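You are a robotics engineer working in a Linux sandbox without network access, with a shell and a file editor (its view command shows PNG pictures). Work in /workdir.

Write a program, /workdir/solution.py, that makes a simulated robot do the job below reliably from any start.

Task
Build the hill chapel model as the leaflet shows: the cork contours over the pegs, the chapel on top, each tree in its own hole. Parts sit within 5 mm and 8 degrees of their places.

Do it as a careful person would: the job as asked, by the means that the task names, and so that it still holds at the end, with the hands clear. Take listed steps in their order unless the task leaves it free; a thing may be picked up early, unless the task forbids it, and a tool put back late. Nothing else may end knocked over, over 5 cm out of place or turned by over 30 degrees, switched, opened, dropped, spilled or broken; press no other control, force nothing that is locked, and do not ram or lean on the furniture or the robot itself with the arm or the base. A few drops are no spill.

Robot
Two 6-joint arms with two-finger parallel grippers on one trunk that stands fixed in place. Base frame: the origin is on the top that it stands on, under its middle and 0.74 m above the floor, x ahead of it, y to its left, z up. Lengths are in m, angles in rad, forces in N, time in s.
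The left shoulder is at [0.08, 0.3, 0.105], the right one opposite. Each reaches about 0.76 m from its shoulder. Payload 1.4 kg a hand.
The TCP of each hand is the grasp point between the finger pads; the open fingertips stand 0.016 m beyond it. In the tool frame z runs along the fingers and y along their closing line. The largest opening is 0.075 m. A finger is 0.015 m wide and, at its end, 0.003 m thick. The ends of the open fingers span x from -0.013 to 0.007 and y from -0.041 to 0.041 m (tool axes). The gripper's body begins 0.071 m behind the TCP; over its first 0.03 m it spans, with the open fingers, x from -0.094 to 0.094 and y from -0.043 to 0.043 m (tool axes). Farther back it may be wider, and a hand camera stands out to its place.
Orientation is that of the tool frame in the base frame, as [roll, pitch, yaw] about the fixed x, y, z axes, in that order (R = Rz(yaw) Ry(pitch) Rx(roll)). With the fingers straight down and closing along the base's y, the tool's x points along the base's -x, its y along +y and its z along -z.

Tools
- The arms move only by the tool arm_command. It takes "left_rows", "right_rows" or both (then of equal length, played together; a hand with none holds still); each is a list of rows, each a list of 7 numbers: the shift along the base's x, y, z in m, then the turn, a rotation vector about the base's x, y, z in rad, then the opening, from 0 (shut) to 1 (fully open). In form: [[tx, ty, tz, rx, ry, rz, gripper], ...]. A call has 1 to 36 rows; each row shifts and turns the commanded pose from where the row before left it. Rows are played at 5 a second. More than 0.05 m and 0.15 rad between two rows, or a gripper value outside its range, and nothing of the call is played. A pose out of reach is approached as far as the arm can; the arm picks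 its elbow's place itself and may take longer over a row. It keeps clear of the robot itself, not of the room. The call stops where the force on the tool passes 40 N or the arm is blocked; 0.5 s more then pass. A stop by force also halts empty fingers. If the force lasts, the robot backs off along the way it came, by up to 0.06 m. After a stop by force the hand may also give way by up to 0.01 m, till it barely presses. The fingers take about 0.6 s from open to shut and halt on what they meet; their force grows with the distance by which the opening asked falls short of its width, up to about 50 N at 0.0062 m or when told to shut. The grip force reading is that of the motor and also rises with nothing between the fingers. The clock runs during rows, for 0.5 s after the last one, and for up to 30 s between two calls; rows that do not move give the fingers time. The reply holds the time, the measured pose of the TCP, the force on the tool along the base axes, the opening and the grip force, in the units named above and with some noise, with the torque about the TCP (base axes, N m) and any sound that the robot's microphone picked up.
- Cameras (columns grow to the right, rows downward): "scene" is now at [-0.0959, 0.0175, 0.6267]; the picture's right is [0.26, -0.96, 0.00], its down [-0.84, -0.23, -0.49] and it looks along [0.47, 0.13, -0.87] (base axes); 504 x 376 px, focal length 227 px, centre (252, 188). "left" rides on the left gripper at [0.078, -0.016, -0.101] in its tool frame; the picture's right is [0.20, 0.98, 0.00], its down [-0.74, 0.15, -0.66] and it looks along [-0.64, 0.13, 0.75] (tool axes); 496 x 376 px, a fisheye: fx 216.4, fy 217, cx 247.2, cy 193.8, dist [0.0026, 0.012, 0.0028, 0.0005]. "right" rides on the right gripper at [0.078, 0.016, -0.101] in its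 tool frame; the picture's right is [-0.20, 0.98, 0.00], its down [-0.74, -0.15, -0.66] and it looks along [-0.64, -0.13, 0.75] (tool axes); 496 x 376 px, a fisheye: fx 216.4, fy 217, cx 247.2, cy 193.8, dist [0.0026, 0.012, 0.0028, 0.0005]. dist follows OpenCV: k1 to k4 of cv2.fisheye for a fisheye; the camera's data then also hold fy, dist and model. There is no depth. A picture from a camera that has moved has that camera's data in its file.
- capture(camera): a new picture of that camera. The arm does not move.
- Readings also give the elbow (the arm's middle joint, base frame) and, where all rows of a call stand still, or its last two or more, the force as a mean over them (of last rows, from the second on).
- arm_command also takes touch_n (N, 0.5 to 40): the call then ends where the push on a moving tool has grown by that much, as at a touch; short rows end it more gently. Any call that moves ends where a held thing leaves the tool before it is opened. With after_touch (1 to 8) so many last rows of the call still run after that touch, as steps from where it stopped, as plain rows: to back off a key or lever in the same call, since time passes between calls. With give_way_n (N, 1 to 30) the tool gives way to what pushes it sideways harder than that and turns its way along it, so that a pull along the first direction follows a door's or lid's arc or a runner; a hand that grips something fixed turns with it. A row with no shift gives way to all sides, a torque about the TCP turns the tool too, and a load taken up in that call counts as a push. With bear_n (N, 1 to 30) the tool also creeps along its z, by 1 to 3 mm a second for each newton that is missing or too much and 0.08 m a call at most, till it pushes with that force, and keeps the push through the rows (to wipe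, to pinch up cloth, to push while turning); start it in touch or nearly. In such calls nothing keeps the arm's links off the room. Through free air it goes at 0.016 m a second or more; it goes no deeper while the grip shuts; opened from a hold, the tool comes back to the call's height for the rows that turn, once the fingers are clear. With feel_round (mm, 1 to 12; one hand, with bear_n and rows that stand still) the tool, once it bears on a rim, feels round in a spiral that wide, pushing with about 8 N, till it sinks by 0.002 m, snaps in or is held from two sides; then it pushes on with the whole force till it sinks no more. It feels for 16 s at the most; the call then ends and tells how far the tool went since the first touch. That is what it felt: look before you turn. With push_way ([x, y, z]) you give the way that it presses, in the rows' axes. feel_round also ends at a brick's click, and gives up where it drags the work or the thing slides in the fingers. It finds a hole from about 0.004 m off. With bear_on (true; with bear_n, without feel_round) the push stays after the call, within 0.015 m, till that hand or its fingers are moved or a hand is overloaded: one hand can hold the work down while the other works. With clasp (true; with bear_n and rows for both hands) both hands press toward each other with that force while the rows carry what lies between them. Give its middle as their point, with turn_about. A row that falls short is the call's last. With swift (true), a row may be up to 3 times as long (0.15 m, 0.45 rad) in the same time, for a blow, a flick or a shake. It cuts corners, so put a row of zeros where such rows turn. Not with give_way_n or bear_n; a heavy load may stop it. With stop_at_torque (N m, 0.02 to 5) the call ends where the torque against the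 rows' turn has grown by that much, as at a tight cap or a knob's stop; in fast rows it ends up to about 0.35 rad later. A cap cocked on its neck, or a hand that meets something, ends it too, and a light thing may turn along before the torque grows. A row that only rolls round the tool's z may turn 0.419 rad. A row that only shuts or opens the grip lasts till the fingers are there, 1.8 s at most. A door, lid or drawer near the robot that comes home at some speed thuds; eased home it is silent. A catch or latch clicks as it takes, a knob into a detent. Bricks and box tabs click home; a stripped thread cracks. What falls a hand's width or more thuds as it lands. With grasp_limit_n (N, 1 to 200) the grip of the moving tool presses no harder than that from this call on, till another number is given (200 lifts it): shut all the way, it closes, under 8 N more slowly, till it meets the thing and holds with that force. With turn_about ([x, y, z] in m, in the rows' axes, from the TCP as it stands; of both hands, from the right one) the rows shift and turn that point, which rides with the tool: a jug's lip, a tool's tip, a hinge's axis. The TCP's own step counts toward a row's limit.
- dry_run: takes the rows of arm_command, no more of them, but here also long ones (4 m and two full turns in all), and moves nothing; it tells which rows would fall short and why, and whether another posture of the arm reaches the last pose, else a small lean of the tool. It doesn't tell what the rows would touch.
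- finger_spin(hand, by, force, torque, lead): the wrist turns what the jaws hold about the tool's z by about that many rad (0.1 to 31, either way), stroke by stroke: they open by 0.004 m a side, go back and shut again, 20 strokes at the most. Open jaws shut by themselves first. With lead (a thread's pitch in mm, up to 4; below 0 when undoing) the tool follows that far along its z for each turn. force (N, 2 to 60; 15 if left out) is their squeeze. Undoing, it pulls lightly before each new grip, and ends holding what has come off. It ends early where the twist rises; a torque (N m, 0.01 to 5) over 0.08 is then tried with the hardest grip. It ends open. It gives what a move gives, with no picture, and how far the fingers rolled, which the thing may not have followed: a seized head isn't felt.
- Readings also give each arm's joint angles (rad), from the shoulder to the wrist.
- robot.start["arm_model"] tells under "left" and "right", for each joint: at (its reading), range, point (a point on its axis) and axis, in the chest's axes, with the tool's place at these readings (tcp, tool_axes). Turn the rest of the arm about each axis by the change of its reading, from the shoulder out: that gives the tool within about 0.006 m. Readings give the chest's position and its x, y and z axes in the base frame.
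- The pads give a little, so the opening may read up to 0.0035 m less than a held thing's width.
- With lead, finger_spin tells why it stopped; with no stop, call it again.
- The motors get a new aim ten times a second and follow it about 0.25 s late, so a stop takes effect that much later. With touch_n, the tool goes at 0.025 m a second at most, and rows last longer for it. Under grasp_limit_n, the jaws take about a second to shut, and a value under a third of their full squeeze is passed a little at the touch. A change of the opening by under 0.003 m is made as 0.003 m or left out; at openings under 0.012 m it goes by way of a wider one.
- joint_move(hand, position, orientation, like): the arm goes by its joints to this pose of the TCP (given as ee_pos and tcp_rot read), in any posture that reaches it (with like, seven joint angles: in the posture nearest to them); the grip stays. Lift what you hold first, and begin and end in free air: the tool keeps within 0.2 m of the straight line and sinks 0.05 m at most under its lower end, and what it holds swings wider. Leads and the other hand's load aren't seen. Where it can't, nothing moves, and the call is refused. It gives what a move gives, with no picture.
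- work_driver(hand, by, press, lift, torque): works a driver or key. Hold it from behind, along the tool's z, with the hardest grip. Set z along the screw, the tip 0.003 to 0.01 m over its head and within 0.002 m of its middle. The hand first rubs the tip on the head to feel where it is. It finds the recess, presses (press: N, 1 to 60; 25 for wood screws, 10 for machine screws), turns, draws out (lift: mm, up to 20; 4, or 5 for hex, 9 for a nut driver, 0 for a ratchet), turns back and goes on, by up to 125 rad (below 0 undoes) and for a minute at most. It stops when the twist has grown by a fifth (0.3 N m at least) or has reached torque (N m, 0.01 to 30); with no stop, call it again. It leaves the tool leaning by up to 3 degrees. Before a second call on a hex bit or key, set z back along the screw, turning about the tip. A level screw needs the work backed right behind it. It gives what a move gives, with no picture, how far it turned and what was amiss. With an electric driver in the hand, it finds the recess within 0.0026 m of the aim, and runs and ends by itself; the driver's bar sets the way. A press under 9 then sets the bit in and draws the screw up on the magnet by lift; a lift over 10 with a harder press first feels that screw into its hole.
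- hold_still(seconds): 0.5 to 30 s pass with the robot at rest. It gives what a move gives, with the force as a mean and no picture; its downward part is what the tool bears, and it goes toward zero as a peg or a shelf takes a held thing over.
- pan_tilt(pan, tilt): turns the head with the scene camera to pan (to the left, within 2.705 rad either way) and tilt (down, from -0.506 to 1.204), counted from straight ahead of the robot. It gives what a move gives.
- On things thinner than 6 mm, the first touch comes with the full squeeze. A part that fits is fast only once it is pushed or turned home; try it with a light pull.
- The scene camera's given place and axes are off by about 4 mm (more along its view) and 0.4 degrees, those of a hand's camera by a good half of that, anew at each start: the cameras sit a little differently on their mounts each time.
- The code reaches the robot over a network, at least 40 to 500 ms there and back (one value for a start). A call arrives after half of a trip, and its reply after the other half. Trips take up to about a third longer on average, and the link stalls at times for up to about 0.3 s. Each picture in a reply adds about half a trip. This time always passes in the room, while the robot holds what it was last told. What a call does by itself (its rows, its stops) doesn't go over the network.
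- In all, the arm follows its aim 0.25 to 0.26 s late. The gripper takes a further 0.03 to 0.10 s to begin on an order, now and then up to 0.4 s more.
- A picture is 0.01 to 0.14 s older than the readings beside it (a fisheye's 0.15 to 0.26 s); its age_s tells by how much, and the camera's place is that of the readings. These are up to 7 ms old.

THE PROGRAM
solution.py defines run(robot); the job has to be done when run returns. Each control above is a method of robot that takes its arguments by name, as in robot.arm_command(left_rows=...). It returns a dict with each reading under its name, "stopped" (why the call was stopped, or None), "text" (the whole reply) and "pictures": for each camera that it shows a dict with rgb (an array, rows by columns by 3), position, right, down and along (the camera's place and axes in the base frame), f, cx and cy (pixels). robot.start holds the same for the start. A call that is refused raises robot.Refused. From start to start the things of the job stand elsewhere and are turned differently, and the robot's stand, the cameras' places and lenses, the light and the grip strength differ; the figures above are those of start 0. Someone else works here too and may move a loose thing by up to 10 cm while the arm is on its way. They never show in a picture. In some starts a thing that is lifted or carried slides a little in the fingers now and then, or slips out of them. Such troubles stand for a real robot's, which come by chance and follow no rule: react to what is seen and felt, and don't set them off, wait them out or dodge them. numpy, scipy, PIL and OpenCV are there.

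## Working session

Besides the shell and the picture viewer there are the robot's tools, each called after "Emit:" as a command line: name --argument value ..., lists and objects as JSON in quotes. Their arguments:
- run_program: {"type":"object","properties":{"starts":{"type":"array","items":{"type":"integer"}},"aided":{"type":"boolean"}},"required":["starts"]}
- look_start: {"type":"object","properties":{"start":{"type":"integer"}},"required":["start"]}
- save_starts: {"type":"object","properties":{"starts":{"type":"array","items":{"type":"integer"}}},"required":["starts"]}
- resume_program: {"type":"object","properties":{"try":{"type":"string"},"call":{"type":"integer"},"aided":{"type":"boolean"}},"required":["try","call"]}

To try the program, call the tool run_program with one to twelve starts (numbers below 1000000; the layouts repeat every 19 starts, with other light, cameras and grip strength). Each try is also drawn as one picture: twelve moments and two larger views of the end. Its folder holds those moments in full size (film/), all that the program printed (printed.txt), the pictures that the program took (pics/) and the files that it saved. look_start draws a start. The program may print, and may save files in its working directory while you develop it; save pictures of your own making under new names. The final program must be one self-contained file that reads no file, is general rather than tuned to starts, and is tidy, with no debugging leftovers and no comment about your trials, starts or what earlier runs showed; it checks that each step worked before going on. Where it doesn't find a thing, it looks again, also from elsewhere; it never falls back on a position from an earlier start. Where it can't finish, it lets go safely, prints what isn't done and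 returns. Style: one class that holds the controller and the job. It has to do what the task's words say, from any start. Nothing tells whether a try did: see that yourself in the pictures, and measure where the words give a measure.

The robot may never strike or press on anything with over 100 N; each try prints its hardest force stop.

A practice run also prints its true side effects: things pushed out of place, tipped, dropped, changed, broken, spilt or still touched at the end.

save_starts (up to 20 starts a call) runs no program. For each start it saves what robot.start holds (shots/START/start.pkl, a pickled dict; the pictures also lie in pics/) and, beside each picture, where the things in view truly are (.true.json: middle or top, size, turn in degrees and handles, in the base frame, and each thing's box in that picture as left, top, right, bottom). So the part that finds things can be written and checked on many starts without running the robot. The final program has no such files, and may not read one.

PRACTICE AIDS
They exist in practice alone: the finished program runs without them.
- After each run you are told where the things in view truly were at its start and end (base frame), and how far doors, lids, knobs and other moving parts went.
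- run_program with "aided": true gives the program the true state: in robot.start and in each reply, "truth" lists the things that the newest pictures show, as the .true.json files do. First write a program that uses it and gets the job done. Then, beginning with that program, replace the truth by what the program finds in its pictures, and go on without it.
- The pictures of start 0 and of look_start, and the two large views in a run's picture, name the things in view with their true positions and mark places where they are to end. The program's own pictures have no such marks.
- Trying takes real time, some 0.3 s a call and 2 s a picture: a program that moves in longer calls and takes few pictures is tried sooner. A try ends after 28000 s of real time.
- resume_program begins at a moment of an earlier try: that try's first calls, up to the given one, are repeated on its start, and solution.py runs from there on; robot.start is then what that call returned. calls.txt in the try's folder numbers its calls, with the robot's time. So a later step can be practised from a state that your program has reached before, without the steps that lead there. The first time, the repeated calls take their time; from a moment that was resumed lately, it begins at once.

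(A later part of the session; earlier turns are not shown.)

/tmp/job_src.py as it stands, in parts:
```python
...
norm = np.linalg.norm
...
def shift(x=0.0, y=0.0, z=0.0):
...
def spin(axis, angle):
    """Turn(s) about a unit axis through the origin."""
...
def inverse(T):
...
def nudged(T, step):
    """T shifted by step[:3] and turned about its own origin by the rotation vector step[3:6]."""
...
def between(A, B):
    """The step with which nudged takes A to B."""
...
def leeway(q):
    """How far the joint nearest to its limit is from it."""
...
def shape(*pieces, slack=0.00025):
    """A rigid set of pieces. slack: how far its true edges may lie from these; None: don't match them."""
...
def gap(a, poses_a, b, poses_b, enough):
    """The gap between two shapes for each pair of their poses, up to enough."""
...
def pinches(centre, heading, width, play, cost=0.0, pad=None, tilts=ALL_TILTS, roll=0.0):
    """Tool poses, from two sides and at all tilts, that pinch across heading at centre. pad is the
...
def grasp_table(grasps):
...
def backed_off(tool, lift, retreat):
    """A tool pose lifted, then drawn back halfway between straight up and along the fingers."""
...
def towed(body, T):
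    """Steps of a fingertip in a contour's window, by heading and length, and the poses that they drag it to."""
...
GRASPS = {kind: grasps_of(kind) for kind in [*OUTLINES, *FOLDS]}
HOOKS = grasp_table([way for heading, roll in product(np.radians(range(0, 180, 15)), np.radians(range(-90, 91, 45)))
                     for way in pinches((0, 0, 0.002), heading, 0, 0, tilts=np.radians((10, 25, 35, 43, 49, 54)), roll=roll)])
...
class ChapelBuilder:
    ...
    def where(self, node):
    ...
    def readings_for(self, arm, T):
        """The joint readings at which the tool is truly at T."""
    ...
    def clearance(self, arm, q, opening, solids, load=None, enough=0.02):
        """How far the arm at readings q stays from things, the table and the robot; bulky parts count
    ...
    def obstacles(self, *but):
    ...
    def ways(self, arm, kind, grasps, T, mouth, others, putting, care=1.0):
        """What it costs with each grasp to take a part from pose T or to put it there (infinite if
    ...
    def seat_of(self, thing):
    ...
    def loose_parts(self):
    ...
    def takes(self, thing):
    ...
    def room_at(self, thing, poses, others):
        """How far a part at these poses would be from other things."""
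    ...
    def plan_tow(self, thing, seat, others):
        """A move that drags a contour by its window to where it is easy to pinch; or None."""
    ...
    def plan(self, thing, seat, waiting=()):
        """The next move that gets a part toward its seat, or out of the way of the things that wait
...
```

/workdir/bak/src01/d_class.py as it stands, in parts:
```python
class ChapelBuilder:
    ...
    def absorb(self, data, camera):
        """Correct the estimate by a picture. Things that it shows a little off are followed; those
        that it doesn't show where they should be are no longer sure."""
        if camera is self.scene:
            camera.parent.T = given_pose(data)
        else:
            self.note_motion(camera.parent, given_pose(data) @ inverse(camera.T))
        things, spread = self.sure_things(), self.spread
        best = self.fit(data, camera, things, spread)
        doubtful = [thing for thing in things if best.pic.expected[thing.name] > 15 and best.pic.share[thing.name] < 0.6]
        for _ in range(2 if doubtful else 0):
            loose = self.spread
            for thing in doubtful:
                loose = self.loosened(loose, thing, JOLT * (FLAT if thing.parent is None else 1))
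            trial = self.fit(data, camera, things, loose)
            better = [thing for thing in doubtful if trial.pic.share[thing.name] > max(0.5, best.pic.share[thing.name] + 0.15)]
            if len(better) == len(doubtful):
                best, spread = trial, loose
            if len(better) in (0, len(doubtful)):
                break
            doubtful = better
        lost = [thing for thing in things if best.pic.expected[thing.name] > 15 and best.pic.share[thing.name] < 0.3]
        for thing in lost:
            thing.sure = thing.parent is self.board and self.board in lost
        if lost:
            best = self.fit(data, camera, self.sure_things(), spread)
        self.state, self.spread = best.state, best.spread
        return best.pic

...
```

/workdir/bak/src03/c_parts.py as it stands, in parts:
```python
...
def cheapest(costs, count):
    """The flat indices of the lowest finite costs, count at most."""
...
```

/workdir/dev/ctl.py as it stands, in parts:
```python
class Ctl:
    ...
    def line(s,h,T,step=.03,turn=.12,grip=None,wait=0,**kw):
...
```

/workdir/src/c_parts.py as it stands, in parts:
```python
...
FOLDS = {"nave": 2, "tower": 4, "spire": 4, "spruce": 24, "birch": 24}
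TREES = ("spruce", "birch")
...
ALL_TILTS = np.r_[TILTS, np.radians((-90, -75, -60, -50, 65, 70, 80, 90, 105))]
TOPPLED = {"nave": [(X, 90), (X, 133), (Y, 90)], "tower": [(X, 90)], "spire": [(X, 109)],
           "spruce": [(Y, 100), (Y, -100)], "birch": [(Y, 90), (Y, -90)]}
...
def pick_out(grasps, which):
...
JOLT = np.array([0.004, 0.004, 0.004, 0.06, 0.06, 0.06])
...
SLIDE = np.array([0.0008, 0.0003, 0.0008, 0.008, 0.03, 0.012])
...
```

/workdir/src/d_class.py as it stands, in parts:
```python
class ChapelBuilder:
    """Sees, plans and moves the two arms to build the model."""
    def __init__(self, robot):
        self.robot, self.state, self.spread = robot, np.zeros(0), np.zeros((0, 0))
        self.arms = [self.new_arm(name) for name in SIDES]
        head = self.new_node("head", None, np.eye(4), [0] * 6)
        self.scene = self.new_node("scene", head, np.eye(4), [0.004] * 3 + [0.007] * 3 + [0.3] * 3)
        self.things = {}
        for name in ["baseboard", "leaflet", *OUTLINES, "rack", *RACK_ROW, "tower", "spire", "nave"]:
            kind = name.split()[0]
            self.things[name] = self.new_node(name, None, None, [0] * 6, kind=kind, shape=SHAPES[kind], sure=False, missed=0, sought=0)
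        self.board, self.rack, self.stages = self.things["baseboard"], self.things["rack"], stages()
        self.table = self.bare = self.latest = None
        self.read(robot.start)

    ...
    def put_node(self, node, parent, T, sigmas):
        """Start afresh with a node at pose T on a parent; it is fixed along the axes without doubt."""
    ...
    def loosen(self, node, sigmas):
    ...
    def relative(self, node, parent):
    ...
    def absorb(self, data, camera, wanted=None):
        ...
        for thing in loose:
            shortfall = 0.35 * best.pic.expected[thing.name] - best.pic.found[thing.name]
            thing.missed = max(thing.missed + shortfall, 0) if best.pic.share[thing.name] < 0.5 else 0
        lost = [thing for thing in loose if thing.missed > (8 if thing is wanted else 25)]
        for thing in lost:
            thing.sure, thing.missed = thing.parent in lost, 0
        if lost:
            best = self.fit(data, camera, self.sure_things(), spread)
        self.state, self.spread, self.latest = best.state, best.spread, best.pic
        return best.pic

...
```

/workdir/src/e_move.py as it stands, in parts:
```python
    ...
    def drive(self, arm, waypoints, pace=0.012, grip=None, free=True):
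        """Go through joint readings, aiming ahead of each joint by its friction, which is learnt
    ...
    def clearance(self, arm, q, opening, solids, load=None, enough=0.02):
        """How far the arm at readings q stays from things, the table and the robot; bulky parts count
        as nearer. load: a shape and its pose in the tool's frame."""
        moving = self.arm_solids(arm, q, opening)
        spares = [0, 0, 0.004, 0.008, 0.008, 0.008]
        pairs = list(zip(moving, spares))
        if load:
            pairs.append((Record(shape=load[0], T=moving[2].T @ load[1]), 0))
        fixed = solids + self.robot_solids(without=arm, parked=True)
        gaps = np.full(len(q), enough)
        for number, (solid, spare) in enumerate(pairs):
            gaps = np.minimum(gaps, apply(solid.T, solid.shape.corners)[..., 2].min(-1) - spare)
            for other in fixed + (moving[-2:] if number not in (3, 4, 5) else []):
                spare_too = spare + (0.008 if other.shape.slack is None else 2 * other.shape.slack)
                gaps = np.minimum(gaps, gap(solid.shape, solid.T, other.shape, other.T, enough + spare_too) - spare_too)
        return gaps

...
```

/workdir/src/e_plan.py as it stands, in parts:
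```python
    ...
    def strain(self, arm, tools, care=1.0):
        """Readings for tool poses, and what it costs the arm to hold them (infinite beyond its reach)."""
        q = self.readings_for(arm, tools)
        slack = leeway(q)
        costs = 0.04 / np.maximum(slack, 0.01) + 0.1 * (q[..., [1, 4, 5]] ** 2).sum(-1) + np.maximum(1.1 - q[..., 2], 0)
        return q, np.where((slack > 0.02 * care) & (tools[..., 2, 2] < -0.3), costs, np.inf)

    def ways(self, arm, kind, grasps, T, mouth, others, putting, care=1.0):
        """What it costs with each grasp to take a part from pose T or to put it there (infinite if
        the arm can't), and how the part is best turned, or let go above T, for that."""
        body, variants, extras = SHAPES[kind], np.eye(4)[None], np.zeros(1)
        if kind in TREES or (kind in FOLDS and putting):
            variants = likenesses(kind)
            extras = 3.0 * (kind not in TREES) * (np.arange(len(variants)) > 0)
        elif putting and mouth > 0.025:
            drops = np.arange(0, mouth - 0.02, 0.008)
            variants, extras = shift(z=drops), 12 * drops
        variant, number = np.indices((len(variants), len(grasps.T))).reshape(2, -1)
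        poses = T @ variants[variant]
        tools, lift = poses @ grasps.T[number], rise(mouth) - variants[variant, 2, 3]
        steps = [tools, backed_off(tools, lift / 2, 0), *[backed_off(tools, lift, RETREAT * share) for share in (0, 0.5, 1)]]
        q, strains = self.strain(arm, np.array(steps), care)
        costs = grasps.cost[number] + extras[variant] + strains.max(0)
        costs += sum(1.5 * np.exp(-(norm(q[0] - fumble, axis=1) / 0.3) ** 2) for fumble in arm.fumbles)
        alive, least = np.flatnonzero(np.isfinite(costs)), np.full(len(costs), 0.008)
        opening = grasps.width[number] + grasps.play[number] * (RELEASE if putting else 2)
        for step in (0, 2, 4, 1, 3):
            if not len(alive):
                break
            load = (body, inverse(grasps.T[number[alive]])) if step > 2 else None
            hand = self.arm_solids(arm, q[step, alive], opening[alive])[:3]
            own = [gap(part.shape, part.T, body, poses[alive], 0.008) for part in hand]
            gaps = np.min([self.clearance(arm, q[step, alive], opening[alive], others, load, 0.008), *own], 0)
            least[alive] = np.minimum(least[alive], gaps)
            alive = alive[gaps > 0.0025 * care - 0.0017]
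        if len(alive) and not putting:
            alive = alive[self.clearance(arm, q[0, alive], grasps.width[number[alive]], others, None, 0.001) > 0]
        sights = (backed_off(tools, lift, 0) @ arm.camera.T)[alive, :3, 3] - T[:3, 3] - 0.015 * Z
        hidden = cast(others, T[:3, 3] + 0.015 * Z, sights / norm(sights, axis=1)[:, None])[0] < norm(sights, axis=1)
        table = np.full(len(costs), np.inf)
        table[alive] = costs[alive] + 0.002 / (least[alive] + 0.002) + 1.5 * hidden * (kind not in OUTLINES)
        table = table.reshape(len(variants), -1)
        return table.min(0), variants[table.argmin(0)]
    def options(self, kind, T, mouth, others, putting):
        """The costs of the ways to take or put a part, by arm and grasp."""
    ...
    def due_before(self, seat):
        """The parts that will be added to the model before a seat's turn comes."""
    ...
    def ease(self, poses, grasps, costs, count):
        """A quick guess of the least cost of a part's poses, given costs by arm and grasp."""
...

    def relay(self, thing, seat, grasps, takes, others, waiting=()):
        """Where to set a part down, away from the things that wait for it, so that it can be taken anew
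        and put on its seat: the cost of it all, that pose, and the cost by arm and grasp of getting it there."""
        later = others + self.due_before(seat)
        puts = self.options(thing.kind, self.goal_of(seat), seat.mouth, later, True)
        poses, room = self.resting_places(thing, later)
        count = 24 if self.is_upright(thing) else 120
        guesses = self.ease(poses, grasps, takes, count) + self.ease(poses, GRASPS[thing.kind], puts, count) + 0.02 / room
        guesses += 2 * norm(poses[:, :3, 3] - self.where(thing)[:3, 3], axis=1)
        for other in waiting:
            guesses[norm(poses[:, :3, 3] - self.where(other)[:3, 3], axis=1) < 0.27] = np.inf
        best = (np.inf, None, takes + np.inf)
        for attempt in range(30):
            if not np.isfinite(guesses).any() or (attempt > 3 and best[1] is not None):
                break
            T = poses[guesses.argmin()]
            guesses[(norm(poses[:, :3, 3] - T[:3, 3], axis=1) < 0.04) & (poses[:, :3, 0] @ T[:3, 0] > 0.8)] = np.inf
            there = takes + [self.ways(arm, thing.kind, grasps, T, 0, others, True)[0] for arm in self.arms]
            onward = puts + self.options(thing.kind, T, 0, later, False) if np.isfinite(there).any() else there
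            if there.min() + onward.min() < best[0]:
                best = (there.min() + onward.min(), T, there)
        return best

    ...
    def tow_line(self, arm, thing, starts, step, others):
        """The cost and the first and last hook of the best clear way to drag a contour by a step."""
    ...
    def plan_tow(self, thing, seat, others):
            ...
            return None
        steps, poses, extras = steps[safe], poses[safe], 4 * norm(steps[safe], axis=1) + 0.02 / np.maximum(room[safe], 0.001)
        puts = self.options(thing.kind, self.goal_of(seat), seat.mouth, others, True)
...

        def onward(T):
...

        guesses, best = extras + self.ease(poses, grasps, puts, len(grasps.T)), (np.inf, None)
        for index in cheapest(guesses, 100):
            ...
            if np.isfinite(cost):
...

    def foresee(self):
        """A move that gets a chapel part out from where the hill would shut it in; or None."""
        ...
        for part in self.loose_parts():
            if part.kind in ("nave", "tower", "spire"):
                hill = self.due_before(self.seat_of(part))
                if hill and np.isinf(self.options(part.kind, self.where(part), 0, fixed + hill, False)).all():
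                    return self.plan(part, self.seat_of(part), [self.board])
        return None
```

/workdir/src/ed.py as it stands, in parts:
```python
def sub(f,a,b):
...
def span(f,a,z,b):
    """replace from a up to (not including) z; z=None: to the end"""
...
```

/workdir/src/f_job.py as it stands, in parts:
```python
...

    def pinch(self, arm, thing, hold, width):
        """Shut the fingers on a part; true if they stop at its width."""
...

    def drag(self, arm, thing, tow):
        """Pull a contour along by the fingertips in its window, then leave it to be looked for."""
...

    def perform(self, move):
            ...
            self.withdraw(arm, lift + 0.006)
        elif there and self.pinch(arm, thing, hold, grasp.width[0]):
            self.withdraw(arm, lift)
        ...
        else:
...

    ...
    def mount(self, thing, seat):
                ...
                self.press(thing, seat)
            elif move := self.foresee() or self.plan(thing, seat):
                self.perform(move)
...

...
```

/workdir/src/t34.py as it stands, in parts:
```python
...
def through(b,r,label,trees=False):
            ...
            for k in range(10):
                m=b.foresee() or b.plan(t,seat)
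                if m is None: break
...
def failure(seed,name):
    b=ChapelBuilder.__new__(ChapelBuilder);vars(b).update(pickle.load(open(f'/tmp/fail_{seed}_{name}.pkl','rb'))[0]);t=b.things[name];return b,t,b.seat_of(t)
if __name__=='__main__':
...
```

Emit:
run_program --starts '[0,6]' --aided true

```text
start 0: the program ran to its end; ended at 233 s after 108 calls; force stops 0; side effects: none; picture: runs/017_start0/film.png
truly, at the start (base frame, m): hill model baseboard middle [0.408, 0.264, 0.046], turned 41.0 degrees; largest cork contour middle [0.561, 0.481, 0.005], turned 46.0 degrees; large cork contour middle [0.155, 0.138, 0.005], turned 42.0 degrees; medium cork contour middle [0.255, -0.006, 0.005], turned 34.0 degrees; small cork contour middle [0.644, 0.345, 0.005], turned 53.0 degrees; smallest cork contour middle [0.308, -0.129, 0.005], turned 34.0 degrees; model chapel nave middle [0.481, 0.061, 0.022], turned 44.0 degrees; model chapel tower middle [0.572, 0.124, 0.033], turned 53.0 degrees; model chapel spire middle [0.632, 0.188, 0.025], turned 21.0 degrees; model spruce middle [0.418, 0.086, 0.036], turned 45.0 degrees; model spruce middle [0.484, 0.152, 0.036], turned 45.0 degrees; model spruce middle [0.518, 0.185, 0.036], turned 45.0 degrees; model birch middle [0.451, 0.119, 0.029], turned 45.0 degrees; model birch middle [0.551, 0.219, 0.029], turned 45.0 degrees; hill chapel leaflet middle [0.293, 0.569, 0.133], turned 31.0 degrees
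truly, at the end (base frame, m): hill model baseboard middle [0.408, 0.264, 0.046], turned 41.0 degrees; largest cork contour middle [0.561, 0.481, 0.005], turned 46.0 degrees; large cork contour middle [0.155, 0.138, 0.005], turned 42.0 degrees; medium cork contour middle [0.255, -0.006, 0.005], turned 34.0 degrees; small cork contour middle [0.644, 0.345, 0.005], turned 53.0 degrees; smallest cork contour middle [0.31, -0.12, 0.005], turned 47.0 degrees; model chapel nave middle [0.479, 0.06, 0.022], turned 63.0 degrees; model chapel tower middle [0.576, 0.123, 0.033], turned 73.0 degrees; model chapel spire middle [0.643, 0.184, 0.025], turned 21.0 degrees; model spruce middle [0.418, 0.086, 0.036], turned 45.0 degrees; model spruce middle [0.484, 0.152, 0.036], turned 45.0 degrees; model spruce middle [0.518, 0.185, 0.036], turned 45.0 degrees; model birch middle [0.451, 0.119, 0.029], turned 45.0 degrees; model birch middle [0.551, 0.219, 0.029], turned 45.0 degrees
spire no way
spire -30 0
 before open 51.0 [([0.632, 0.188, 0.025], 21.0, 0)]
 shut open 37.0 [([0.632, 0.188, 0.025], 21.0, 0)]
 lifted open 37.0 [([0.63, 0.189, 0.044], 21.0, 0)]
 15 s open 37.0 [([0.631, 0.189, 0.047], 21.0, 0)]
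 back open 40.8 [([0.63, 0.189, 0.025], 21.0, 0)]
tower 18 0
 before open 50.9 [([0.572, 0.124, 0.033], 53.0, 0)]
 shut open 27.4 [([0.578, 0.122, 0.034], 73.0, 0)]
 lifted open 27.4 [([0.577, 0.123, 0.055], 73.0, 0)]
 15 s open 27.4 [([0.578, 0.122, 0.057], 73.0, 1)]
 back open 41.3 [([0.576, 0.123, 0.033], 73.0, 0)]
nave 18 0
 before open 56.0 [([0.481, 0.061, 0.022], 44.0, 0)]
 shut open 32.0 [([0.48, 0.06, 0.022], 63.0, 0)]
 lifted open 32.0 [([0.479, 0.059, 0.04], 63.0, 0)]
 15 s open 31.8 [([0.48, 0.06, 0.042], 63.0, 0)]
 back open 45.9 [([0.479, 0.06, 0.022], 63.0, 0)]
smallest 18 0
 before open 72.8 [([0.308, -0.129, 0.005], 34.0, 0)]
 shut open 53.4 [([0.31, -0.121, 0.005], 47.0, 0)]
 lifted open 53.4 [([0.309, -0.122, 0.024], 47.0, 1)]
 15 s open 53.4 [([0.31, -0.121, 0.025], 48.0, 1)]
 back open 64.3 [([0.31, -0.12, 0.005], 47.0, 0)]
large no way
spire 0 0.015
 before open 51.4 [([0.63, 0.189, 0.025], 21.0, 0)]
 shut open 0.0 [([0.643, 0.184, 0.025], 21.0, 2)]
 lifted open 0.0 [([0.643, 0.184, 0.025], 21.0, 0)]
 15 s open 0.0 [([0.643, 0.184, 0.025], 21.0, 0)]
 back open 40.8 [([0.643, 0.184, 0.025], 21.0, 0)]
wall 320 sim 232 cpu 40 calls 108

start 6: the program ran to its end; ended at 250 s after 126 calls; force stops 0; side effects: none; picture: runs/017_start6/film.png
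truly, at the start (base frame, m): hill model baseboard middle [0.373, 0.251, 0.046], turned 48.0 degrees; largest cork contour middle [0.606, 0.522, 0.005], turned 69.0 degrees; large cork contour middle [0.134, 0.128, 0.005], turned 34.0 degrees; medium cork contour middle [0.252, -0.009, 0.005], turned 49.0 degrees; small cork contour middle [0.704, 0.318, 0.005], turned 57.0 degrees; smallest cork contour middle [0.32, -0.131, 0.005], turned 43.0 degrees; model chapel nave middle [0.509, 0.05, 0.022], turned 28.0 degrees; model chapel tower middle [0.545, 0.118, 0.033], turned 26.0 degrees; model chapel spire middle [0.615, 0.229, 0.025], turned 39.0 degrees; model spruce middle [0.418, 0.086, 0.036], turned 45.0 degrees; model spruce middle [0.484, 0.152, 0.036], turned 45.0 degrees; model spruce middle [0.518, 0.185, 0.036], turned 45.0 degrees; model birch middle [0.451, 0.119, 0.029], turned 45.0 degrees; model birch middle [0.551, 0.219, 0.029], turned 45.0 degrees; hill chapel leaflet middle [0.234, 0.587, 0.133], turned 31.0 degrees
truly, at the end (base frame, m): hill model baseboard middle [0.373, 0.251, 0.046], turned 48.0 degrees; largest cork contour middle [0.606, 0.522, 0.005], turned 69.0 degrees; large cork contour middle [0.134, 0.128, 0.005], turned 34.0 degrees; medium cork contour middle [0.252, -0.009, 0.005], turned 49.0 degrees; small cork contour middle [0.704, 0.318, 0.005], turned 57.0 degrees; smallest cork contour middle [0.32, -0.125, 0.005], turned 57.0 degrees; model chapel nave middle [0.507, 0.049, 0.022], turned 47.0 degrees; model chapel tower middle [0.547, 0.117, 0.033], turned 44.0 degrees; model chapel spire middle [0.617, 0.229, 0.025], turned 21.0 degrees; model spruce middle [0.418, 0.086, 0.036], turned 45.0 degrees; model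 spruce middle [0.484, 0.152, 0.036], turned 45.0 degrees; model spruce middle [0.518, 0.185, 0.036], turned 45.0 degrees; model birch middle [0.451, 0.119, 0.029], turned 45.0 degrees; model birch middle [0.551, 0.219, 0.029], turned 45.0 degrees
spire 15 0
 before open 51.0 [([0.615, 0.229, 0.025], 39.0, 0)]
 shut open 26.8 [([0.611, 0.231, 0.025], 54.0, 0)]
 lifted open 26.8 [([0.61, 0.231, 0.045], 54.0, 0)]
 15 s open 26.8 [([0.611, 0.23, 0.048], 54.0, 0)]
 back open 40.8 [([0.609, 0.231, 0.025], 54.0, 0)]
spire -30 0
 before open 51.0 [([0.609, 0.231, 0.025], 54.0, 0)]
 shut open 27.3 [([0.608, 0.23, 0.027], 25.0, 2)]
 lifted open 27.3 [([0.608, 0.23, 0.049], 25.0, 2)]
 15 s open 27.3 [([0.608, 0.23, 0.05], 24.0, 2)]
 back open 41.1 [([0.61, 0.226, 0.025], 24.0, 0)]
tower 18 0
 before open 51.2 [([0.545, 0.118, 0.033], 26.0, 0)]
 shut open 27.0 [([0.546, 0.118, 0.033], 44.0, 1)]
 lifted open 27.0 [([0.546, 0.118, 0.052], 44.0, 1)]
 15 s open 27.0 [([0.547, 0.117, 0.054], 44.0, 1)]
 back open 41.1 [([0.547, 0.117, 0.033], 44.0, 0)]
nave 18 0
 before open 55.9 [([0.509, 0.05, 0.022], 28.0, 0)]
 shut open 32.0 [([0.509, 0.049, 0.022], 47.0, 0)]
 lifted open 32.0 [([0.507, 0.048, 0.038], 47.0, 0)]
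 15 s open 32.0 [([0.508, 0.049, 0.04], 47.0, 0)]
 back open 46.0 [([0.507, 0.049, 0.022], 47.0, 0)]
smallest 18 0
 before open 72.8 [([0.32, -0.131, 0.005], 43.0, 0)]
 shut open 53.8 [([0.321, -0.124, 0.006], 56.0, 0)]
 lifted open 53.8 [([0.32, -0.125, 0.026], 56.0, 0)]
 15 s open 53.6 [([0.321, -0.124, 0.027], 57.0, 0)]
 back open 64.5 [([0.32, -0.125, 0.005], 57.0, 0)]
large no way
spire 0 0.015
 before open 51.2 [([0.61, 0.226, 0.025], 24.0, 0)]
 shut open 0.0 [([0.617, 0.229, 0.025], 21.0, 0)]
 lifted open 0.0 [([0.617, 0.229, 0.025], 21.0, 0)]
 15 s open 0.0 [([0.617, 0.229, 0.025], 21.0, 0)]
 back open 40.8 [([0.617, 0.229, 0.025], 21.0, 0)]
wall 348 sim 250 cpu 44 calls 126
```

```bash
cd /workdir/src; export OMP_NUM_THREADS=1; cat > t37.py <<'E'
from t34 import *
np.set_printoptions(precision=2,linewidth=220)
for s in(29,39,69):
    b,t,seat=failure(s,'smallest');a=b.arms[1];T=b.where(t);print(s,T[:2,3])
    for aside in(.036,.045):
      G=grasp_table(pinches((aside,0,0),0,.05,.008,tilts=np.radians(np.arange(-45,11,5))));n=12
      for k in range(n):
        tool=T@G.T[k];st=np.array([tool,backed_off(tool,.012,0),backed_off(tool,.012,.025),backed_off(tool,.012,.055)]);q=b.readings_for(a,st)
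        if s==29 or k in(2,4,6): print(aside,-45+5*k,leeway(q),q[0],q[3],b.clearance(a,q,.066,b.obstacles(t))*1e3)
E
python3 t37.py
```

```text
29 [ 0.15 -0.31]
0.036 -45 [0.32 0.26 0.14 0.01] [ 0.14  0.2   2.51  1.2  -0.18 -0.18] [ 0.17  0.07  2.33  1.51 -0.16 -0.16] [-46.73 -48.62 -47.67 -36.54]
0.036 -40 [0.33 0.28 0.17 0.04] [ 0.18  0.27  2.37  1.19 -0.13 -0.16] [ 0.2   0.16  2.19  1.48 -0.12 -0.15] [-26.6  -26.68 -19.73 -11.  ]
0.036 -35 [0.31 0.26 0.15 0.03] [ 0.21  0.31  2.22  1.21 -0.1  -0.15] [ 0.22  0.23  2.03  1.49 -0.1  -0.14] [-7.45 -4.99 -1.05  8.63]
0.036 -30 [0.35 0.3  0.19 0.07] [ 0.21  0.23  2.26  1.17 -0.09 -0.16] [ 0.22  0.14  2.07  1.45 -0.09 -0.15] [-4.8  -4.39  0.51  6.5 ]
0.036 -25 [0.39 0.34 0.23 0.1 ] [ 0.2   0.15  2.29  1.13 -0.08 -0.18] [ 0.21  0.06  2.09  1.42 -0.08 -0.17] [-7.12 -6.75 -1.28  5.44]
0.036 -20 [0.4  0.37 0.27 0.14] [ 0.19  0.05  2.35  1.09 -0.07 -0.19] [ 0.2  -0.03  2.14  1.38 -0.07 -0.18] [-14.1  -12.93  -6.47   1.52]
0.036 -15 [0.3  0.28 0.24 0.18] [ 0.17 -0.05  2.4   1.05 -0.06 -0.21] [ 0.18 -0.13  2.18  1.34 -0.05 -0.2 ] [-21.84 -19.81 -12.3   -3.  ]
0.036 -10 [0.21 0.18 0.15 0.13] [ 0.16 -0.14  2.44  1.01 -0.04 -0.23] [ 0.17 -0.22  2.22  1.31 -0.04 -0.22] [-29.3  -26.42 -17.94  -7.41]
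0.036 -5 [0.11 0.08 0.05 0.03] [ 0.14 -0.24  2.49  0.98 -0.02 -0.25] [ 0.14 -0.32  2.27  1.28 -0.02 -0.25] [-38.49 -34.66 -25.01 -13.08]
0.036 0 [ 0.01 -0.02 -0.05 -0.07] [ 0.12 -0.34  2.54  0.94 -0.   -0.27] [ 0.12 -0.42  2.31  1.25 -0.   -0.27] [-43.   -42.62 -31.88 -18.62]
0.036 5 [-0.1  -0.12 -0.15 -0.17] [ 0.09 -0.45  2.59  0.92  0.03 -0.3 ] [ 0.09 -0.52  2.35  1.22  0.03 -0.3 ] [-50.58 -42.14 -39.24 -24.54]
0.036 10 [-0.21 -0.22 -0.25 -0.26] [ 0.06 -0.56  2.63  0.9   0.06 -0.33] [ 0.05 -0.61  2.39  1.2   0.06 -0.34] [-50.3  -47.39 -42.13 -30.11]
0.045 -45 [0.31 0.25 0.13 0.  ] [ 0.15  0.23  2.48  1.21 -0.17 -0.17] [ 0.18  0.11  2.29  1.52 -0.15 -0.15] [-46.85 -46.86 -38.95 -27.77]
0.045 -40 [0.32 0.27 0.16 0.03] [ 0.19  0.3   2.33  1.2  -0.13 -0.15] [ 0.21  0.19  2.15  1.49 -0.12 -0.14] [-20.04 -20.42 -14.21  -6.43]
0.045 -35 [0.3  0.25 0.14 0.02] [ 0.22  0.34  2.18  1.22 -0.1  -0.14] [ 0.23  0.26  1.99  1.5  -0.09 -0.13] [-9.29 -7.45  2.6  10.98]
0.045 -30 [0.34 0.29 0.18 0.06] [ 0.21  0.25  2.23  1.18 -0.09 -0.16] [ 0.22  0.17  2.03  1.46 -0.08 -0.15] [-7.45 -5.98  5.97 10.98]
0.045 -25 [0.38 0.33 0.22 0.1 ] [ 0.21  0.18  2.26  1.14 -0.08 -0.17] [ 0.22  0.1   2.06  1.42 -0.07 -0.16] [-7.34 -1.37  4.41 10.16]
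0.045 -20 [0.43 0.38 0.27 0.14] [ 0.2   0.08  2.31  1.09 -0.07 -0.18] [ 0.2   0.    2.1   1.38 -0.06 -0.18] [-7.02 -6.23 -0.57  6.44]
0.045 -15 [0.34 0.31 0.28 0.18] [ 0.18 -0.01  2.36  1.05 -0.05 -0.2 ] [ 0.19 -0.09  2.15  1.34 -0.05 -0.2 ] [-14.56 -12.96  -6.28   2.04]
0.045 -10 [0.24 0.22 0.19 0.17] [ 0.17 -0.11  2.41  1.01 -0.04 -0.22] [ 0.18 -0.18  2.2   1.3  -0.04 -0.21] [-21.92 -19.49 -11.87  -2.33]
0.045 -5 [0.14 0.12 0.09 0.07] [ 0.15 -0.21  2.47  0.97 -0.02 -0.24] [ 0.16 -0.28  2.24  1.27 -0.02 -0.24] [-31.11 -27.76 -19.03  -8.07]
0.045 0 [ 0.05  0.02 -0.01 -0.03] [ 0.13 -0.3   2.52  0.93 -0.   -0.26] [ 0.13 -0.38  2.29  1.23 -0.   -0.26] [-38.75 -35.84 -26.06 -13.78]
0.045 5 [-0.06 -0.08 -0.11 -0.13] [ 0.11 -0.41  2.57  0.9   0.02 -0.28] [ 0.1  -0.48  2.33  1.21  0.02 -0.29] [-46.89 -39.53 -33.75 -20.03]
0.045 10 [-0.16 -0.18 -0.21 -0.23] [ 0.08 -0.51  2.61  0.87  0.05 -0.31] [ 0.07 -0.58  2.37  1.18  0.05 -0.32] [-50.4  -47.39 -40.89 -25.97]
39 [ 0.15 -0.33]
0.036 -35 [0.29 0.24 0.14 0.02] [-0.13  0.35  2.17  1.23 -0.06 -0.08] [-0.12  0.27  1.98  1.5  -0.05 -0.08] [-15.55 -15.16  -0.58  10.45]
0.036 -25 [0.38 0.33 0.22 0.1 ] [-0.14  0.18  2.25  1.14 -0.05 -0.1 ] [-0.13  0.1   2.05  1.42 -0.04 -0.09] [-12.82  -3.66   6.25  11.83]
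0.036 -15 [0.34 0.32 0.29 0.18] [-0.15 -0.01  2.36  1.05 -0.03 -0.12] [-0.15 -0.09  2.15  1.34 -0.03 -0.11] [-12.79 -11.27  -4.7    3.48]
0.045 -35 [0.28 0.23 0.13 0.01] [-0.13  0.38  2.13  1.24 -0.06 -0.08] [-0.12  0.3   1.94  1.51 -0.05 -0.08] [-15.41 -15.15  -0.07  11.49]
0.045 -25 [0.37 0.32 0.21 0.09] [-0.13  0.21  2.21  1.15 -0.04 -0.09] [-0.13  0.14  2.01  1.43 -0.04 -0.09] [-12.45  -3.29  11.94  13.5 ]
0.045 -15 [0.38 0.35 0.31 0.18] [-0.14  0.03  2.32  1.05 -0.03 -0.11] [-0.14 -0.05  2.11  1.34 -0.03 -0.11] [-5.32 -4.19  1.53  8.73]
69 [ 0.16 -0.3 ]
0.036 -35 [0.28 0.23 0.13 0.01] [ 0.13  0.36  2.15  1.24 -0.05 -0.07] [ 0.13  0.28  1.96  1.51 -0.05 -0.07] [-17.13 -11.89  -0.61   9.89]
0.036 -25 [0.37 0.32 0.22 0.09] [ 0.12  0.2   2.23  1.15 -0.04 -0.09] [ 0.12  0.12  2.03  1.43 -0.04 -0.08] [-10.94  -2.89   9.58  12.2 ]
0.036 -15 [0.36 0.34 0.31 0.18] [ 0.11  0.01  2.34  1.05 -0.03 -0.11] [ 0.11 -0.07  2.13  1.34 -0.03 -0.1 ] [-8.49 -7.19 -1.09  6.54]
0.045 -35 [ 0.27  0.22  0.12 -0.  ] [ 0.13  0.39  2.11  1.25 -0.05 -0.07] [ 0.13  0.31  1.91  1.52 -0.05 -0.07] [-17.13 -10.29  -1.18  13.35]
0.045 -25 [0.36 0.32 0.21 0.09] [ 0.12  0.23  2.19  1.16 -0.04 -0.09] [ 0.13  0.16  1.99  1.43 -0.04 -0.08] [-10.79  -3.29  12.2   12.03]
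0.045 -15 [0.4  0.37 0.31 0.18] [ 0.11  0.05  2.3   1.05 -0.03 -0.1 ] [ 0.11 -0.03  2.1   1.34 -0.03 -0.1 ] [-1.87 -0.11  5.16 11.61]
```

```bash
cd /workdir/src; export OMP_NUM_THREADS=1; cat > t38.py <<'E'
from t34 import *
np.set_printoptions(precision=2,linewidth=220)
for s in(49,54):
    b,t,seat=failure(s,'largest');T=b.where(t);sm=b.things['small'];print(s,T[:2,3])
    print('small takes',b.takes(sm).min(1),'plan',b.plan(sm,b.seat_of(sm),[t]) is not None)
    for others in(b.obstacles(t),b.obstacles(t,sm),b.obstacles(*b.loose_parts())):
        print('hooks',[b.ways(a,t.kind,HOOKS,T,0,others,False)[0].min() for a in b.arms],b.plan_tow(t,seat,others) is not None)
    steps,poses=towed(t.shape,T);room=np.minimum.accumulate(b.room_at(t,poses.reshape(-1,4,4),others).reshape(poses.shape[:2]),1);print(b.room_at(t,T[None],others));print((room*1e3).round().T)
    for d in(0,.01,.02,.03): print(d,[b.ways(a,t.kind,HOOKS,shift(-d)@T,0,[],False,c)[0].min() for a in b.arms for c in(1,.3)])
E
python3 t38.py
```

```text
49 [ 0.72 -0.05]
small takes [ inf 1.82] plan True
hooks [np.float64(inf), np.float64(2.1502080232805714)] False
hooks [np.float64(inf), np.float64(2.1502080232805714)] False
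hooks [np.float64(inf), np.float64(2.1502080232805714)] False
[0.02]
[[ 30.  30.  30.  30.  26.  22.  17.  12.   8.   5.   2.   0.   1.   2.   5.   9.  14.  19.  25.  30.  30.  30.  30.  30.]
 [ 30.  30.  30.  30.  26.  22.  15.   6.  -3.  -8. -10. -10. -10. -10. -10.  -3.   7.  18.  25.  30.  30.  30.  30.  30.]
 [ 30.  30.  30.  30.  26.  22.  15.   3.  -8. -10. -10. -10. -10. -10. -10. -10.  -0.  16.  25.  30.  30.  30.  30.  30.]
 [ 30.  30.  30.  25.  17.  15.  15.   3.  -8. -10. -10. -10. -10. -10. -10. -10.  -7.  15.  25.  30.  30.  30.  30.  30.]
 [ 30.  30.  30.  15.   2.  -0.   1.   3.  -8. -10. -10. -10. -10. -10. -10. -10. -10.  13.  25.  30.  30.  30.  30.  30.]
 [ 30.  30.  30.   6.  -7. -10. -10.  -1.  -8. -10. -10. -10. -10. -10. -10. -10. -10.  12.  25.  30.  30.  30.  30.  30.]
 [ 30.  30.  30.   6. -10. -10. -10. -10.  -8. -10. -10. -10. -10. -10. -10. -10. -10.  10.  25.  30.  30.  30.  30.  30.]
 [ 30.  30.  30.   6. -10. -10. -10. -10.  -8. -10. -10. -10. -10. -10. -10. -10. -10.   9.  25.  30.  30.  30.  30.  30.]
 [ 30.  30.  30.   6. -10. -10. -10. -10. -10. -10. -10. -10. -10. -10. -10. -10. -10.   9.  25.  30.  30.  30.  30.  30.]]
0 [np.float64(inf), np.float64(inf), np.float64(1.8341750538111394), np.float64(1.8341750538111394)]
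0.01 [np.float64(inf), np.float64(inf), np.float64(1.6888388948840984), np.float64(1.6888388948840984)]
0.02 [np.float64(2.8395504355078094), np.float64(2.8395504355078094), np.float64(1.5755050651904505), np.float64(1.5755050651904505)]
0.03 [np.float64(2.1931966299949495), np.float64(2.1931966299949495), np.float64(1.476876700558282), np.float64(1.476876700558282)]
54 [ 0.76 -0.04]
small takes [ inf 1.44] plan True
hooks [np.float64(inf), np.float64(inf)] False
hooks [np.float64(inf), np.float64(inf)] False
hooks [np.float64(inf), np.float64(inf)] False
[0.03]
[[ 30.  30.  30.  30.  30.  30.  30.  30.  30.  30.  30.  30.  30.  30.  30.  30.  30.  30.  30.  30.  30.  30.  30.  30.]
 [ 30.  30.  30.  30.  30.  30.  30.  30.  30.  30.  30.  30.  30.  30.  30.  30.  30.  30.  30.  30.  30.  30.  30.  30.]
 [ 30.  30.  30.  30.  26.  23.  23.  26.  30.  30.  30.  30.  30.  30.  30.  30.  30.  30.  30.  30.  30.  30.  30.  30.]
 [ 30.  30.  30.  19.  10.   6.   7.  11.  19.  30.  30.  30.  30.  30.  30.  30.  30.  30.  30.  30.  30.  30.  30.  30.]
 [ 30.  30.  21.   4.  -2.  -6.  -5.   0.   7.  21.  30.  23.  16.  15.  21.  30.  30.  30.  30.  30.  30.  30.  30.  30.]
 [ 30.  30.   9.  -6. -10. -10. -10. -10.  -2.  11.  20.   4.  -5.  -6.   1.  15.  30.  30.  30.  30.  30.  30.  30.  30.]
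 [ 30.  27.  -1. -10. -10. -10. -10. -10. -10.   1.   3. -10. -10. -10. -10.  -2.  23.  30.  30.  30.  30.  30.  30.  30.]
 [ 30.  21.  -8. -10. -10. -10. -10. -10. -10.  -4.  -9. -10. -10. -10. -10. -10.  13.  30.  30.  30.  30.  30.  30.  30.]
 [ 30.  21. -10. -10. -10. -10. -10. -10. -10. -10. -10. -10. -10. -10. -10. -10.  13.  30.  30.  30.  30.  30.  30.  30.]]
0 [np.float64(inf), np.float64(inf), np.float64(inf), np.float64(inf)]
0.01 [np.float64(inf), np.float64(inf), np.float64(inf), np.float64(inf)]
0.02 [np.float64(inf), np.float64(inf), np.float64(2.5145465294284146), np.float64(2.5145465294284146)]
0.03 [np.float64(inf), np.float64(inf), np.float64(2.1300672810434382), np.float64(2.1300672810434382)]
```

```bash
cd /workdir/src; export OMP_NUM_THREADS=1; cp -r /workdir/src /workdir/bak/src04; python3 - <<'E'
from ed import *
sub('c_parts.py','''TOPPLED =''','''SKEWS = np.radians((0, -10, 10, -20, 20))
TOPPLED =''')
sub('e_plan.py','''        elif putting and mouth > 0.025:''','''        elif kind in FOLDS and not mouth and T[2, 2] > 0.9:
            variants, extras = spin(Z, SKEWS), 6 * abs(SKEWS)
        elif putting and mouth > 0.025:''')
sub('e_plan.py','''the arm can't), and how the part is best turned, or let go above T, for that."""''','''the arm can't), and how the part is best turned, by the pads too, or let go above T, for that."""''')
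sub('e_plan.py','''gap(part.shape, part.T, body, poses[alive], 0.008) for part''','''gap(part.shape, part.T, body, poses[alive] if putting else T, 0.008) for part''')
sub('e_plan.py','''        return q, np.where((slack > 0.02 * care) &''','''        return q, np.where((slack > 0.02 * care * self.care) &''')
sub('e_plan.py','''gaps > 0.0025 * care - 0.0017''','''gaps > 0.0025 * care * self.care - 0.0017''')
sub('e_move.py','''        spares = [0, 0, 0.004, 0.008, 0.008, 0.008]
        pairs = list(zip(moving, spares))''','''        pairs = list(zip(moving, self.care * np.array([0, 0, 0.004, 0.008, 0.008, 0.008])))''')
sub('e_move.py','''spare + (0.008 if other.shape.slack is None''','''spare + (0.008 * self.care if other.shape.slack is None''')
sub('d_class.py','''        self.table = self.bare = self.latest = None
''','''        self.table, self.bare, self.care = None, None, 1.0
''')
sub('d_class.py','''        self.state, self.spread, self.latest = best.state, best.spread, best.pic''','''        self.state, self.spread = best.state, best.spread''')
sub('e_plan.py','''    def relay(self, thing, seat, grasps, takes, others, waiting=()):
        """Where to set a part down, away from the things that wait for it, so that it can be taken anew''','''    def relay(self, thing, seat, grasps, takes, others, waiting=()):
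        """Where to set a part down, away from the moves that wait for it, so that it can be taken anew''')
sub('e_plan.py','''        for other in waiting:
            guesses[norm(poses[:, :3, 3] - self.where(other)[:3, 3], axis=1) < 0.27] = np.inf
''','''        for move in waiting:
            for T in [self.where(move.thing)] + ([self.where(move.thing) @ move.tow.end] if move.tow else []):
                guesses[norm((poses - T)[:, :3, 3], axis=1) < 0.26] = np.inf
''')
span('e_plan.py','''        guesses, best = extras + self.ease(''','''    def foresee(self):''','''        def remoteness(poses):
            return np.min([abs(norm((poses - self.where(arm.parent))[..., :2, 3], axis=-1) - 0.4) for arm in self.arms], 0)

        # Failing a place to pinch it, one that is nearer to the middle of an arm's range will do for now.
        makeshifts = np.where(remoteness(poses) < remoteness(T) - 0.01, 12 + 40 * remoteness(poses), np.inf)
        guesses, best = extras + np.minimum(self.ease(poses, grasps, puts, len(grasps.T)), makeshifts), (np.inf, None)
        for index in takewhile(lambda index: guesses[index] + 2 * np.min(starts) < best[0], cheapest(guesses, 120)):
            step, cost = steps[index], onward(poses[index])
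            if np.isfinite(cost):
                short = shift(*-0.008 * step / norm(step)) @ poses[index]
                cost = np.mean([min(onward(short @ spin(Z, turn)), cost + 12) for turn in (-0.1, 0.1)])
            cost = min(cost, makeshifts[index])
            for arm, row in zip(self.arms, starts):
                if cost + extras[index] + 2 * row.min() < best[0]:
                    more, first, last = self.tow_line(arm, thing, row, step, others)
                    if cost + extras[index] + more < best[0]:
                        tow = Record(tool=inverse(T) @ shift(*step) @ T @ HOOKS.T[last], end=inverse(T) @ poses[index])
                        best = (cost + extras[index] + more,
                                Record(thing=thing, arm=arm, grasp=pick_out(HOOKS, [first]), tow=tow, hardship=cost - 5))
        return best[1]

    def plan(self, thing, seat, waiting=()):
        """The next move that gets a part toward its seat, or out of the way of the moves that wait
        for it; if other parts hinder that, the move of one of them. None if there is no such move."""
        near = [other for other in self.loose_parts() if other is not thing and all(move.thing is not other for move in waiting)]
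        near.sort(key=lambda other: norm((self.where(other) - self.where(thing))[:3, 3]))
        best = (np.inf, None)
        for hindering in (some for count in range(4 if len(waiting) < 2 else 1) for some in combinations(near[:3], count)):
            others = self.obstacles(thing, *hindering)
            for planner, arguments in ((self.plan_carry, (others, waiting)), (self.plan_tow, (others,))):
                move = planner(thing, seat, *arguments) if best[0] > 4 + len(hindering) else None
                if move and move.hardship + len(hindering) < best[0]:
                    first = self.plan(hindering[0], self.seat_of(hindering[0]), [*waiting, move]) if hindering else move
                    best = min(best, (max(first.hardship, move.hardship) + len(hindering), first), key=lambda pair: pair[0]) if first else best
        return best[1]

''')
sub('e_plan.py','''self.plan(part, self.seat_of(part), [self.board])''','''self.plan(part, self.seat_of(part), [Record(thing=self.board, tow=None)])''')
sub('e_plan.py','''            if part.kind in ("nave", "tower", "spire"):
                hill = self.due_before(self.seat_of(part))
                if hill and np.isinf(self.options(part.kind, self.where(part), 0, fixed + hill, False)).all():
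                    return self.plan(part, self.seat_of(part), [Record(thing=self.board, tow=None)])
        return None
''','''            if part.kind in ("nave", "tower", "spire"):
                hill = self.due_before(self.seat_of(part))
                if hill and np.isinf(self.options(part.kind, self.where(part), 0, fixed + hill, False)).all():
                    return self.plan(part, self.seat_of(part), [Record(thing=self.board, tow=None)])
        return None

    def next_move(self, thing, seat):
        """The move to make now, with the usual margins or else with narrow ones; or None."""
        for care in (1.0, 0.3):
            self.care = care
            if move := self.foresee() or self.plan(thing, seat):
                return move
        self.care = 1.0
        return None
''')
sub('f_job.py','''self.foresee() or self.plan(thing, seat):''','''self.next_move(thing, seat):''')
span('f_job.py','''    def pinch(self, arm, thing, hold, width):''','''    def drag(self''','''    def pinch(self, arm, thing, hold, grasp):
        """Shut the fingers on a part; true if they stop at its width."""
        if not (self.drive(arm, [], grip=0) and -0.006 < arm.opening - grasp.width[0] < 0.004):
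            self.loosen(thing, JOLT * thing.freedom)
            return False
        # The pads centre the part and turn it square to themselves.
        drift = between(np.eye(4), self.relative(thing, arm) @ hold) * (1, 0, 1, 0.5, 1, 0.5)
        askew = norm(between(hold, grasp.T[0])[3:]) * (thing.kind not in TREES)
        self.put_node(thing, arm, nudged(np.eye(4), drift) @ inverse(grasp.T[0]), 1.5 * SLIDE + 2.5 * askew * JOLT)
        arm.held, arm.width = thing, arm.opening
        return True

''')
sub('f_job.py','self.pinch(arm, thing, hold, grasp.width[0])','self.pinch(arm, thing, hold, grasp)')
sub('t34.py','m=b.foresee() or b.plan(t,seat)','m=b.next_move(t,seat)\n                if b.care<1: line.append("narrow")')
sub('tools.py','''b=ChapelBuilder.__new__(ChapelBuilder);vars(b)''','''b=ChapelBuilder.__new__(ChapelBuilder);b.care=1.;vars(b)''')
E
rm /tmp/fail_*; (timeout 1500 python3 t34.py "range(20,80,2)" > /tmp/p0.txt 2>&1 &) ; timeout 570 python3 t34.py "range(21,80,2)" > /tmp/p1.txt 2>&1; cat /tmp/p0.txt /tmp/p1.txt | grep -E "NOPLAN|LOOP|narrow|hard|tow largest|rror"; wc -l /tmp/p?.txt
```

```text
24 tow largest(83) | tow largest(42) | tow largest(15) | tow largest(23) | medium>[ 0.22 -0.04](1.0) | small>[0.3  0.06](2.2) | smallest>[ 0.29 -0.16](1.1) 32s
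32 tow largest(14) | small>[0.54 0.46](1.7) 17s
34 tow largest(91) | largest>[0.23 0.16](1.7) | medium>[ 0.22 -0.07](1.0) | smallest>[ 0.26 -0.16](1.5) 19s
44 tow small(59) | small>[0.32 0.08](1.0) | tower>[ 0.29 -0.1 ](0.4) | tow largest(184) | tow largest(25) | smallest>[ 0.26 -0.26](1.5) 49s
54 largest NOPLAN | small>[0.32 0.06](1.5) | smallest>[ 0.21 -0.08](1.3) 16s
64 tow largest(119) | largest>[0.34 0.11](2.0) | large>[0.16 0.01](1.1) | tow small(149) | smallest>[ 0.22 -0.09](1.8) 20s
74 tow small(69) | small>[0.33 0.1 ](0.9) | tow largest(192) | largest>[0.18 0.16](1.3) | smallest>[ 0.26 -0.06](0.8) 59s
29 tow largest(95) | largest>[0.19 0.1 ](1.6) | tow small(49) | smallest NOPLAN 28s
39 tow largest(45) | tow largest(13) | largest>[0.26 0.18](2.2) | medium>[ 0.22 -0.05](1.0) | tow small(104) | smallest NOPLAN 32s
41 tow largest(20) | small>[0.55 0.48](1.6) | smallest>[ 0.3  -0.03](0.6) | spire>[0.46 0.02](1.6) 19s
49 small>[0.46 0.08](1.8) | tow largest(187) | tow largest(41) | medium>[ 0.25 -0.05](1.1) | smallest>[ 0.29 -0.11](0.9) 34s
59 small>[0.3  0.15](2.4) | tow largest(194) | tow largest(19) | smallest>[ 0.29 -0.16](1.3) 40s
69 small>[0.28 0.13](1.5) | tow largest(146) | tow largest(115) | narrow | nave>[ 0.26 -0.  ](0.4) | narrow | smallest>[ 0.21 -0.21](3.6) 55s
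79 tow largest(64) | largest>[0.34 0.11](1.2) | tow small(53) | smallest>[ 0.21 -0.06](0.8) 20s
  29 /tmp/p0.txt
  30 /tmp/p1.txt
  59 total
```

```bash
cd /workdir/src; export OMP_NUM_THREADS=1; cat > t37.py <<'E'
from t34 import *
np.set_printoptions(precision=2,linewidth=220)
for s in(29,39):
    b,t,seat=failure(s,'smallest');a=b.arms[1];T=b.where(t);b.care=.3;takes=b.takes(t);print(s,T[:2,3],takes.min(1))
    print(b.relay(t,seat,GRASPS[t.kind],takes,b.obstacles(t))[0])
    for aside in(.036,.045):
      G=grasp_table(pinches((aside,0,0),0,.05,.008,tilts=np.radians(np.arange(-35,-9,5))));n=6
      for k in range(n):
        tool=T@G.T[k];st=np.array([tool,backed_off(tool,.012,0),backed_off(tool,.012,.025),backed_off(tool,.012,.055)]);q=b.readings_for(a,st)
        print(aside,-35+5*k,leeway(q),b.clearance(a,q,.066,b.obstacles(t))*1e3,b.clearance(a,q,.066,[])*1e3)
print(GRASPS['smallest'].width[::38])
E
python3 t37.py
```

```text
29 [ 0.15 -0.31] [inf inf]
inf
0.036 -35 [0.31 0.26 0.15 0.03] [-4.65 -2.19  1.75 17.03] [ 2.    7.95 12.06 17.03]
0.036 -30 [0.35 0.3  0.19 0.07] [-2.28 -0.14  8.91 14.9 ] [ 2.    4.01  8.91 14.9 ]
0.036 -25 [0.39 0.34 0.23 0.1 ] [-2.48  0.76  7.12 13.84] [ 1.28  1.65  7.12 13.84]
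0.036 -20 [0.4  0.37 0.27 0.14] [-5.7  -4.53  1.93  9.92] [-5.7  -4.53  1.93  9.92]
0.036 -15 [0.3  0.28 0.24 0.18] [-13.44 -11.41  -3.9    5.4 ] [-13.44 -11.41  -3.9    5.4 ]
0.036 -10 [0.21 0.18 0.15 0.13] [-20.9  -18.02  -9.54   0.99] [-20.9  -18.02  -9.54   0.99]
0.045 -35 [0.3  0.25 0.14 0.02] [-7.78 -4.65  4.   19.38] [ 2.   13.85 17.22 19.38]
0.045 -30 [0.34 0.29 0.18 0.06] [-4.65 -5.98 11.35 19.38] [ 2.   10.23 14.37 19.38]
0.045 -25 [0.38 0.33 0.22 0.1 ] [-7.34 -0.38 12.81 18.56] [ 2.    8.12 12.81 18.56]
0.045 -20 [0.43 0.38 0.27 0.14] [-1.23  2.17  7.83 14.84] [ 1.38  2.17  7.83 14.84]
0.045 -15 [0.34 0.31 0.28 0.18] [-6.16 -4.56  2.12 10.44] [-6.16 -4.56  2.12 10.44]
0.045 -10 [0.24 0.22 0.19 0.17] [-13.52 -11.09  -3.47   6.07] [-13.52 -11.09  -3.47   6.07]
39 [ 0.15 -0.33] [inf inf]
inf
0.036 -35 [0.29 0.24 0.14 0.02] [-13.47 -12.36   2.22  18.85] [ 2.   14.   19.09 18.85]
0.036 -30 [0.33 0.28 0.18 0.06] [-12.38  -7.66   9.37  20.  ] [ 2.   12.21 16.23 20.  ]
0.036 -25 [0.38 0.33 0.22 0.1 ] [-10.02  -1.65  14.65  20.  ] [ 2.   10.08 14.65 20.  ]
0.036 -20 [0.42 0.37 0.26 0.14] [-4.07  4.02  9.57 16.43] [ 2.    4.02  9.57 16.43]
0.036 -15 [0.34 0.32 0.29 0.18] [-4.39 -2.87  3.7  11.88] [-4.39 -2.87  3.7  11.88]
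0.036 -10 [0.25 0.23 0.19 0.17] [-13.32  -9.61  -2.09   7.33] [-13.32  -9.61  -2.09   7.33]
0.045 -35 [0.28 0.23 0.13 0.01] [-13.47 -12.35   2.73  19.89] [ 2.   14.   20.   19.89]
0.045 -30 [0.32 0.28 0.17 0.05] [-12.36  -8.42   9.63  20.  ] [ 2. 14. 20. 20.]
0.045 -25 [0.37 0.32 0.21 0.09] [-9.65 -1.94 17.84 20.  ] [ 2. 14. 20. 20.]
0.045 -20 [0.42 0.37 0.26 0.14] [-4.77  3.87 15.57 20.  ] [ 2.   10.83 15.57 20.  ]
0.045 -15 [0.38 0.35 0.31 0.18] [-0.81  4.21  9.93 17.13] [ 2.    4.21  9.93 17.13]
0.045 -10 [0.29 0.26 0.23 0.21] [-6.74 -2.34  4.3  12.72] [-6.74 -2.34  4.3  12.72]
[0.05 0.05 0.05]
```

```bash
cd /workdir/src; export OMP_NUM_THREADS=1; cat > t37.py <<'E'
from t34 import *
np.set_printoptions(precision=2,linewidth=220)
for s in(29,39):
  for care in(1,.3):
    b,t,seat=failure(s,'smallest');a=b.arms[1];T=b.where(t);b.care=care;nv=b.things['nave'];others=b.obstacles(t,nv);takes=b.options(t.kind,T,0,others,False);print(s,care,takes.min(1),np.flatnonzero(np.isfinite(takes[1])))
    print('relay',b.relay(t,seat,GRASPS[t.kind],takes,others)[0],'nave',b.takes(nv).min(1),b.plan(nv,b.seat_of(nv),[Record(thing=t,tow=None)]) is not None)
E
python3 t37.py
```

```text
29 1 [inf inf] []
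relay inf nave [inf 0.4] True
29 0.3 [inf inf] []
relay inf nave [5.08 0.4 ] True
39 1 [inf inf] []
relay inf nave [inf 0.4] True
39 0.3 [inf inf] []
relay inf nave [4.97 0.4 ] True
```

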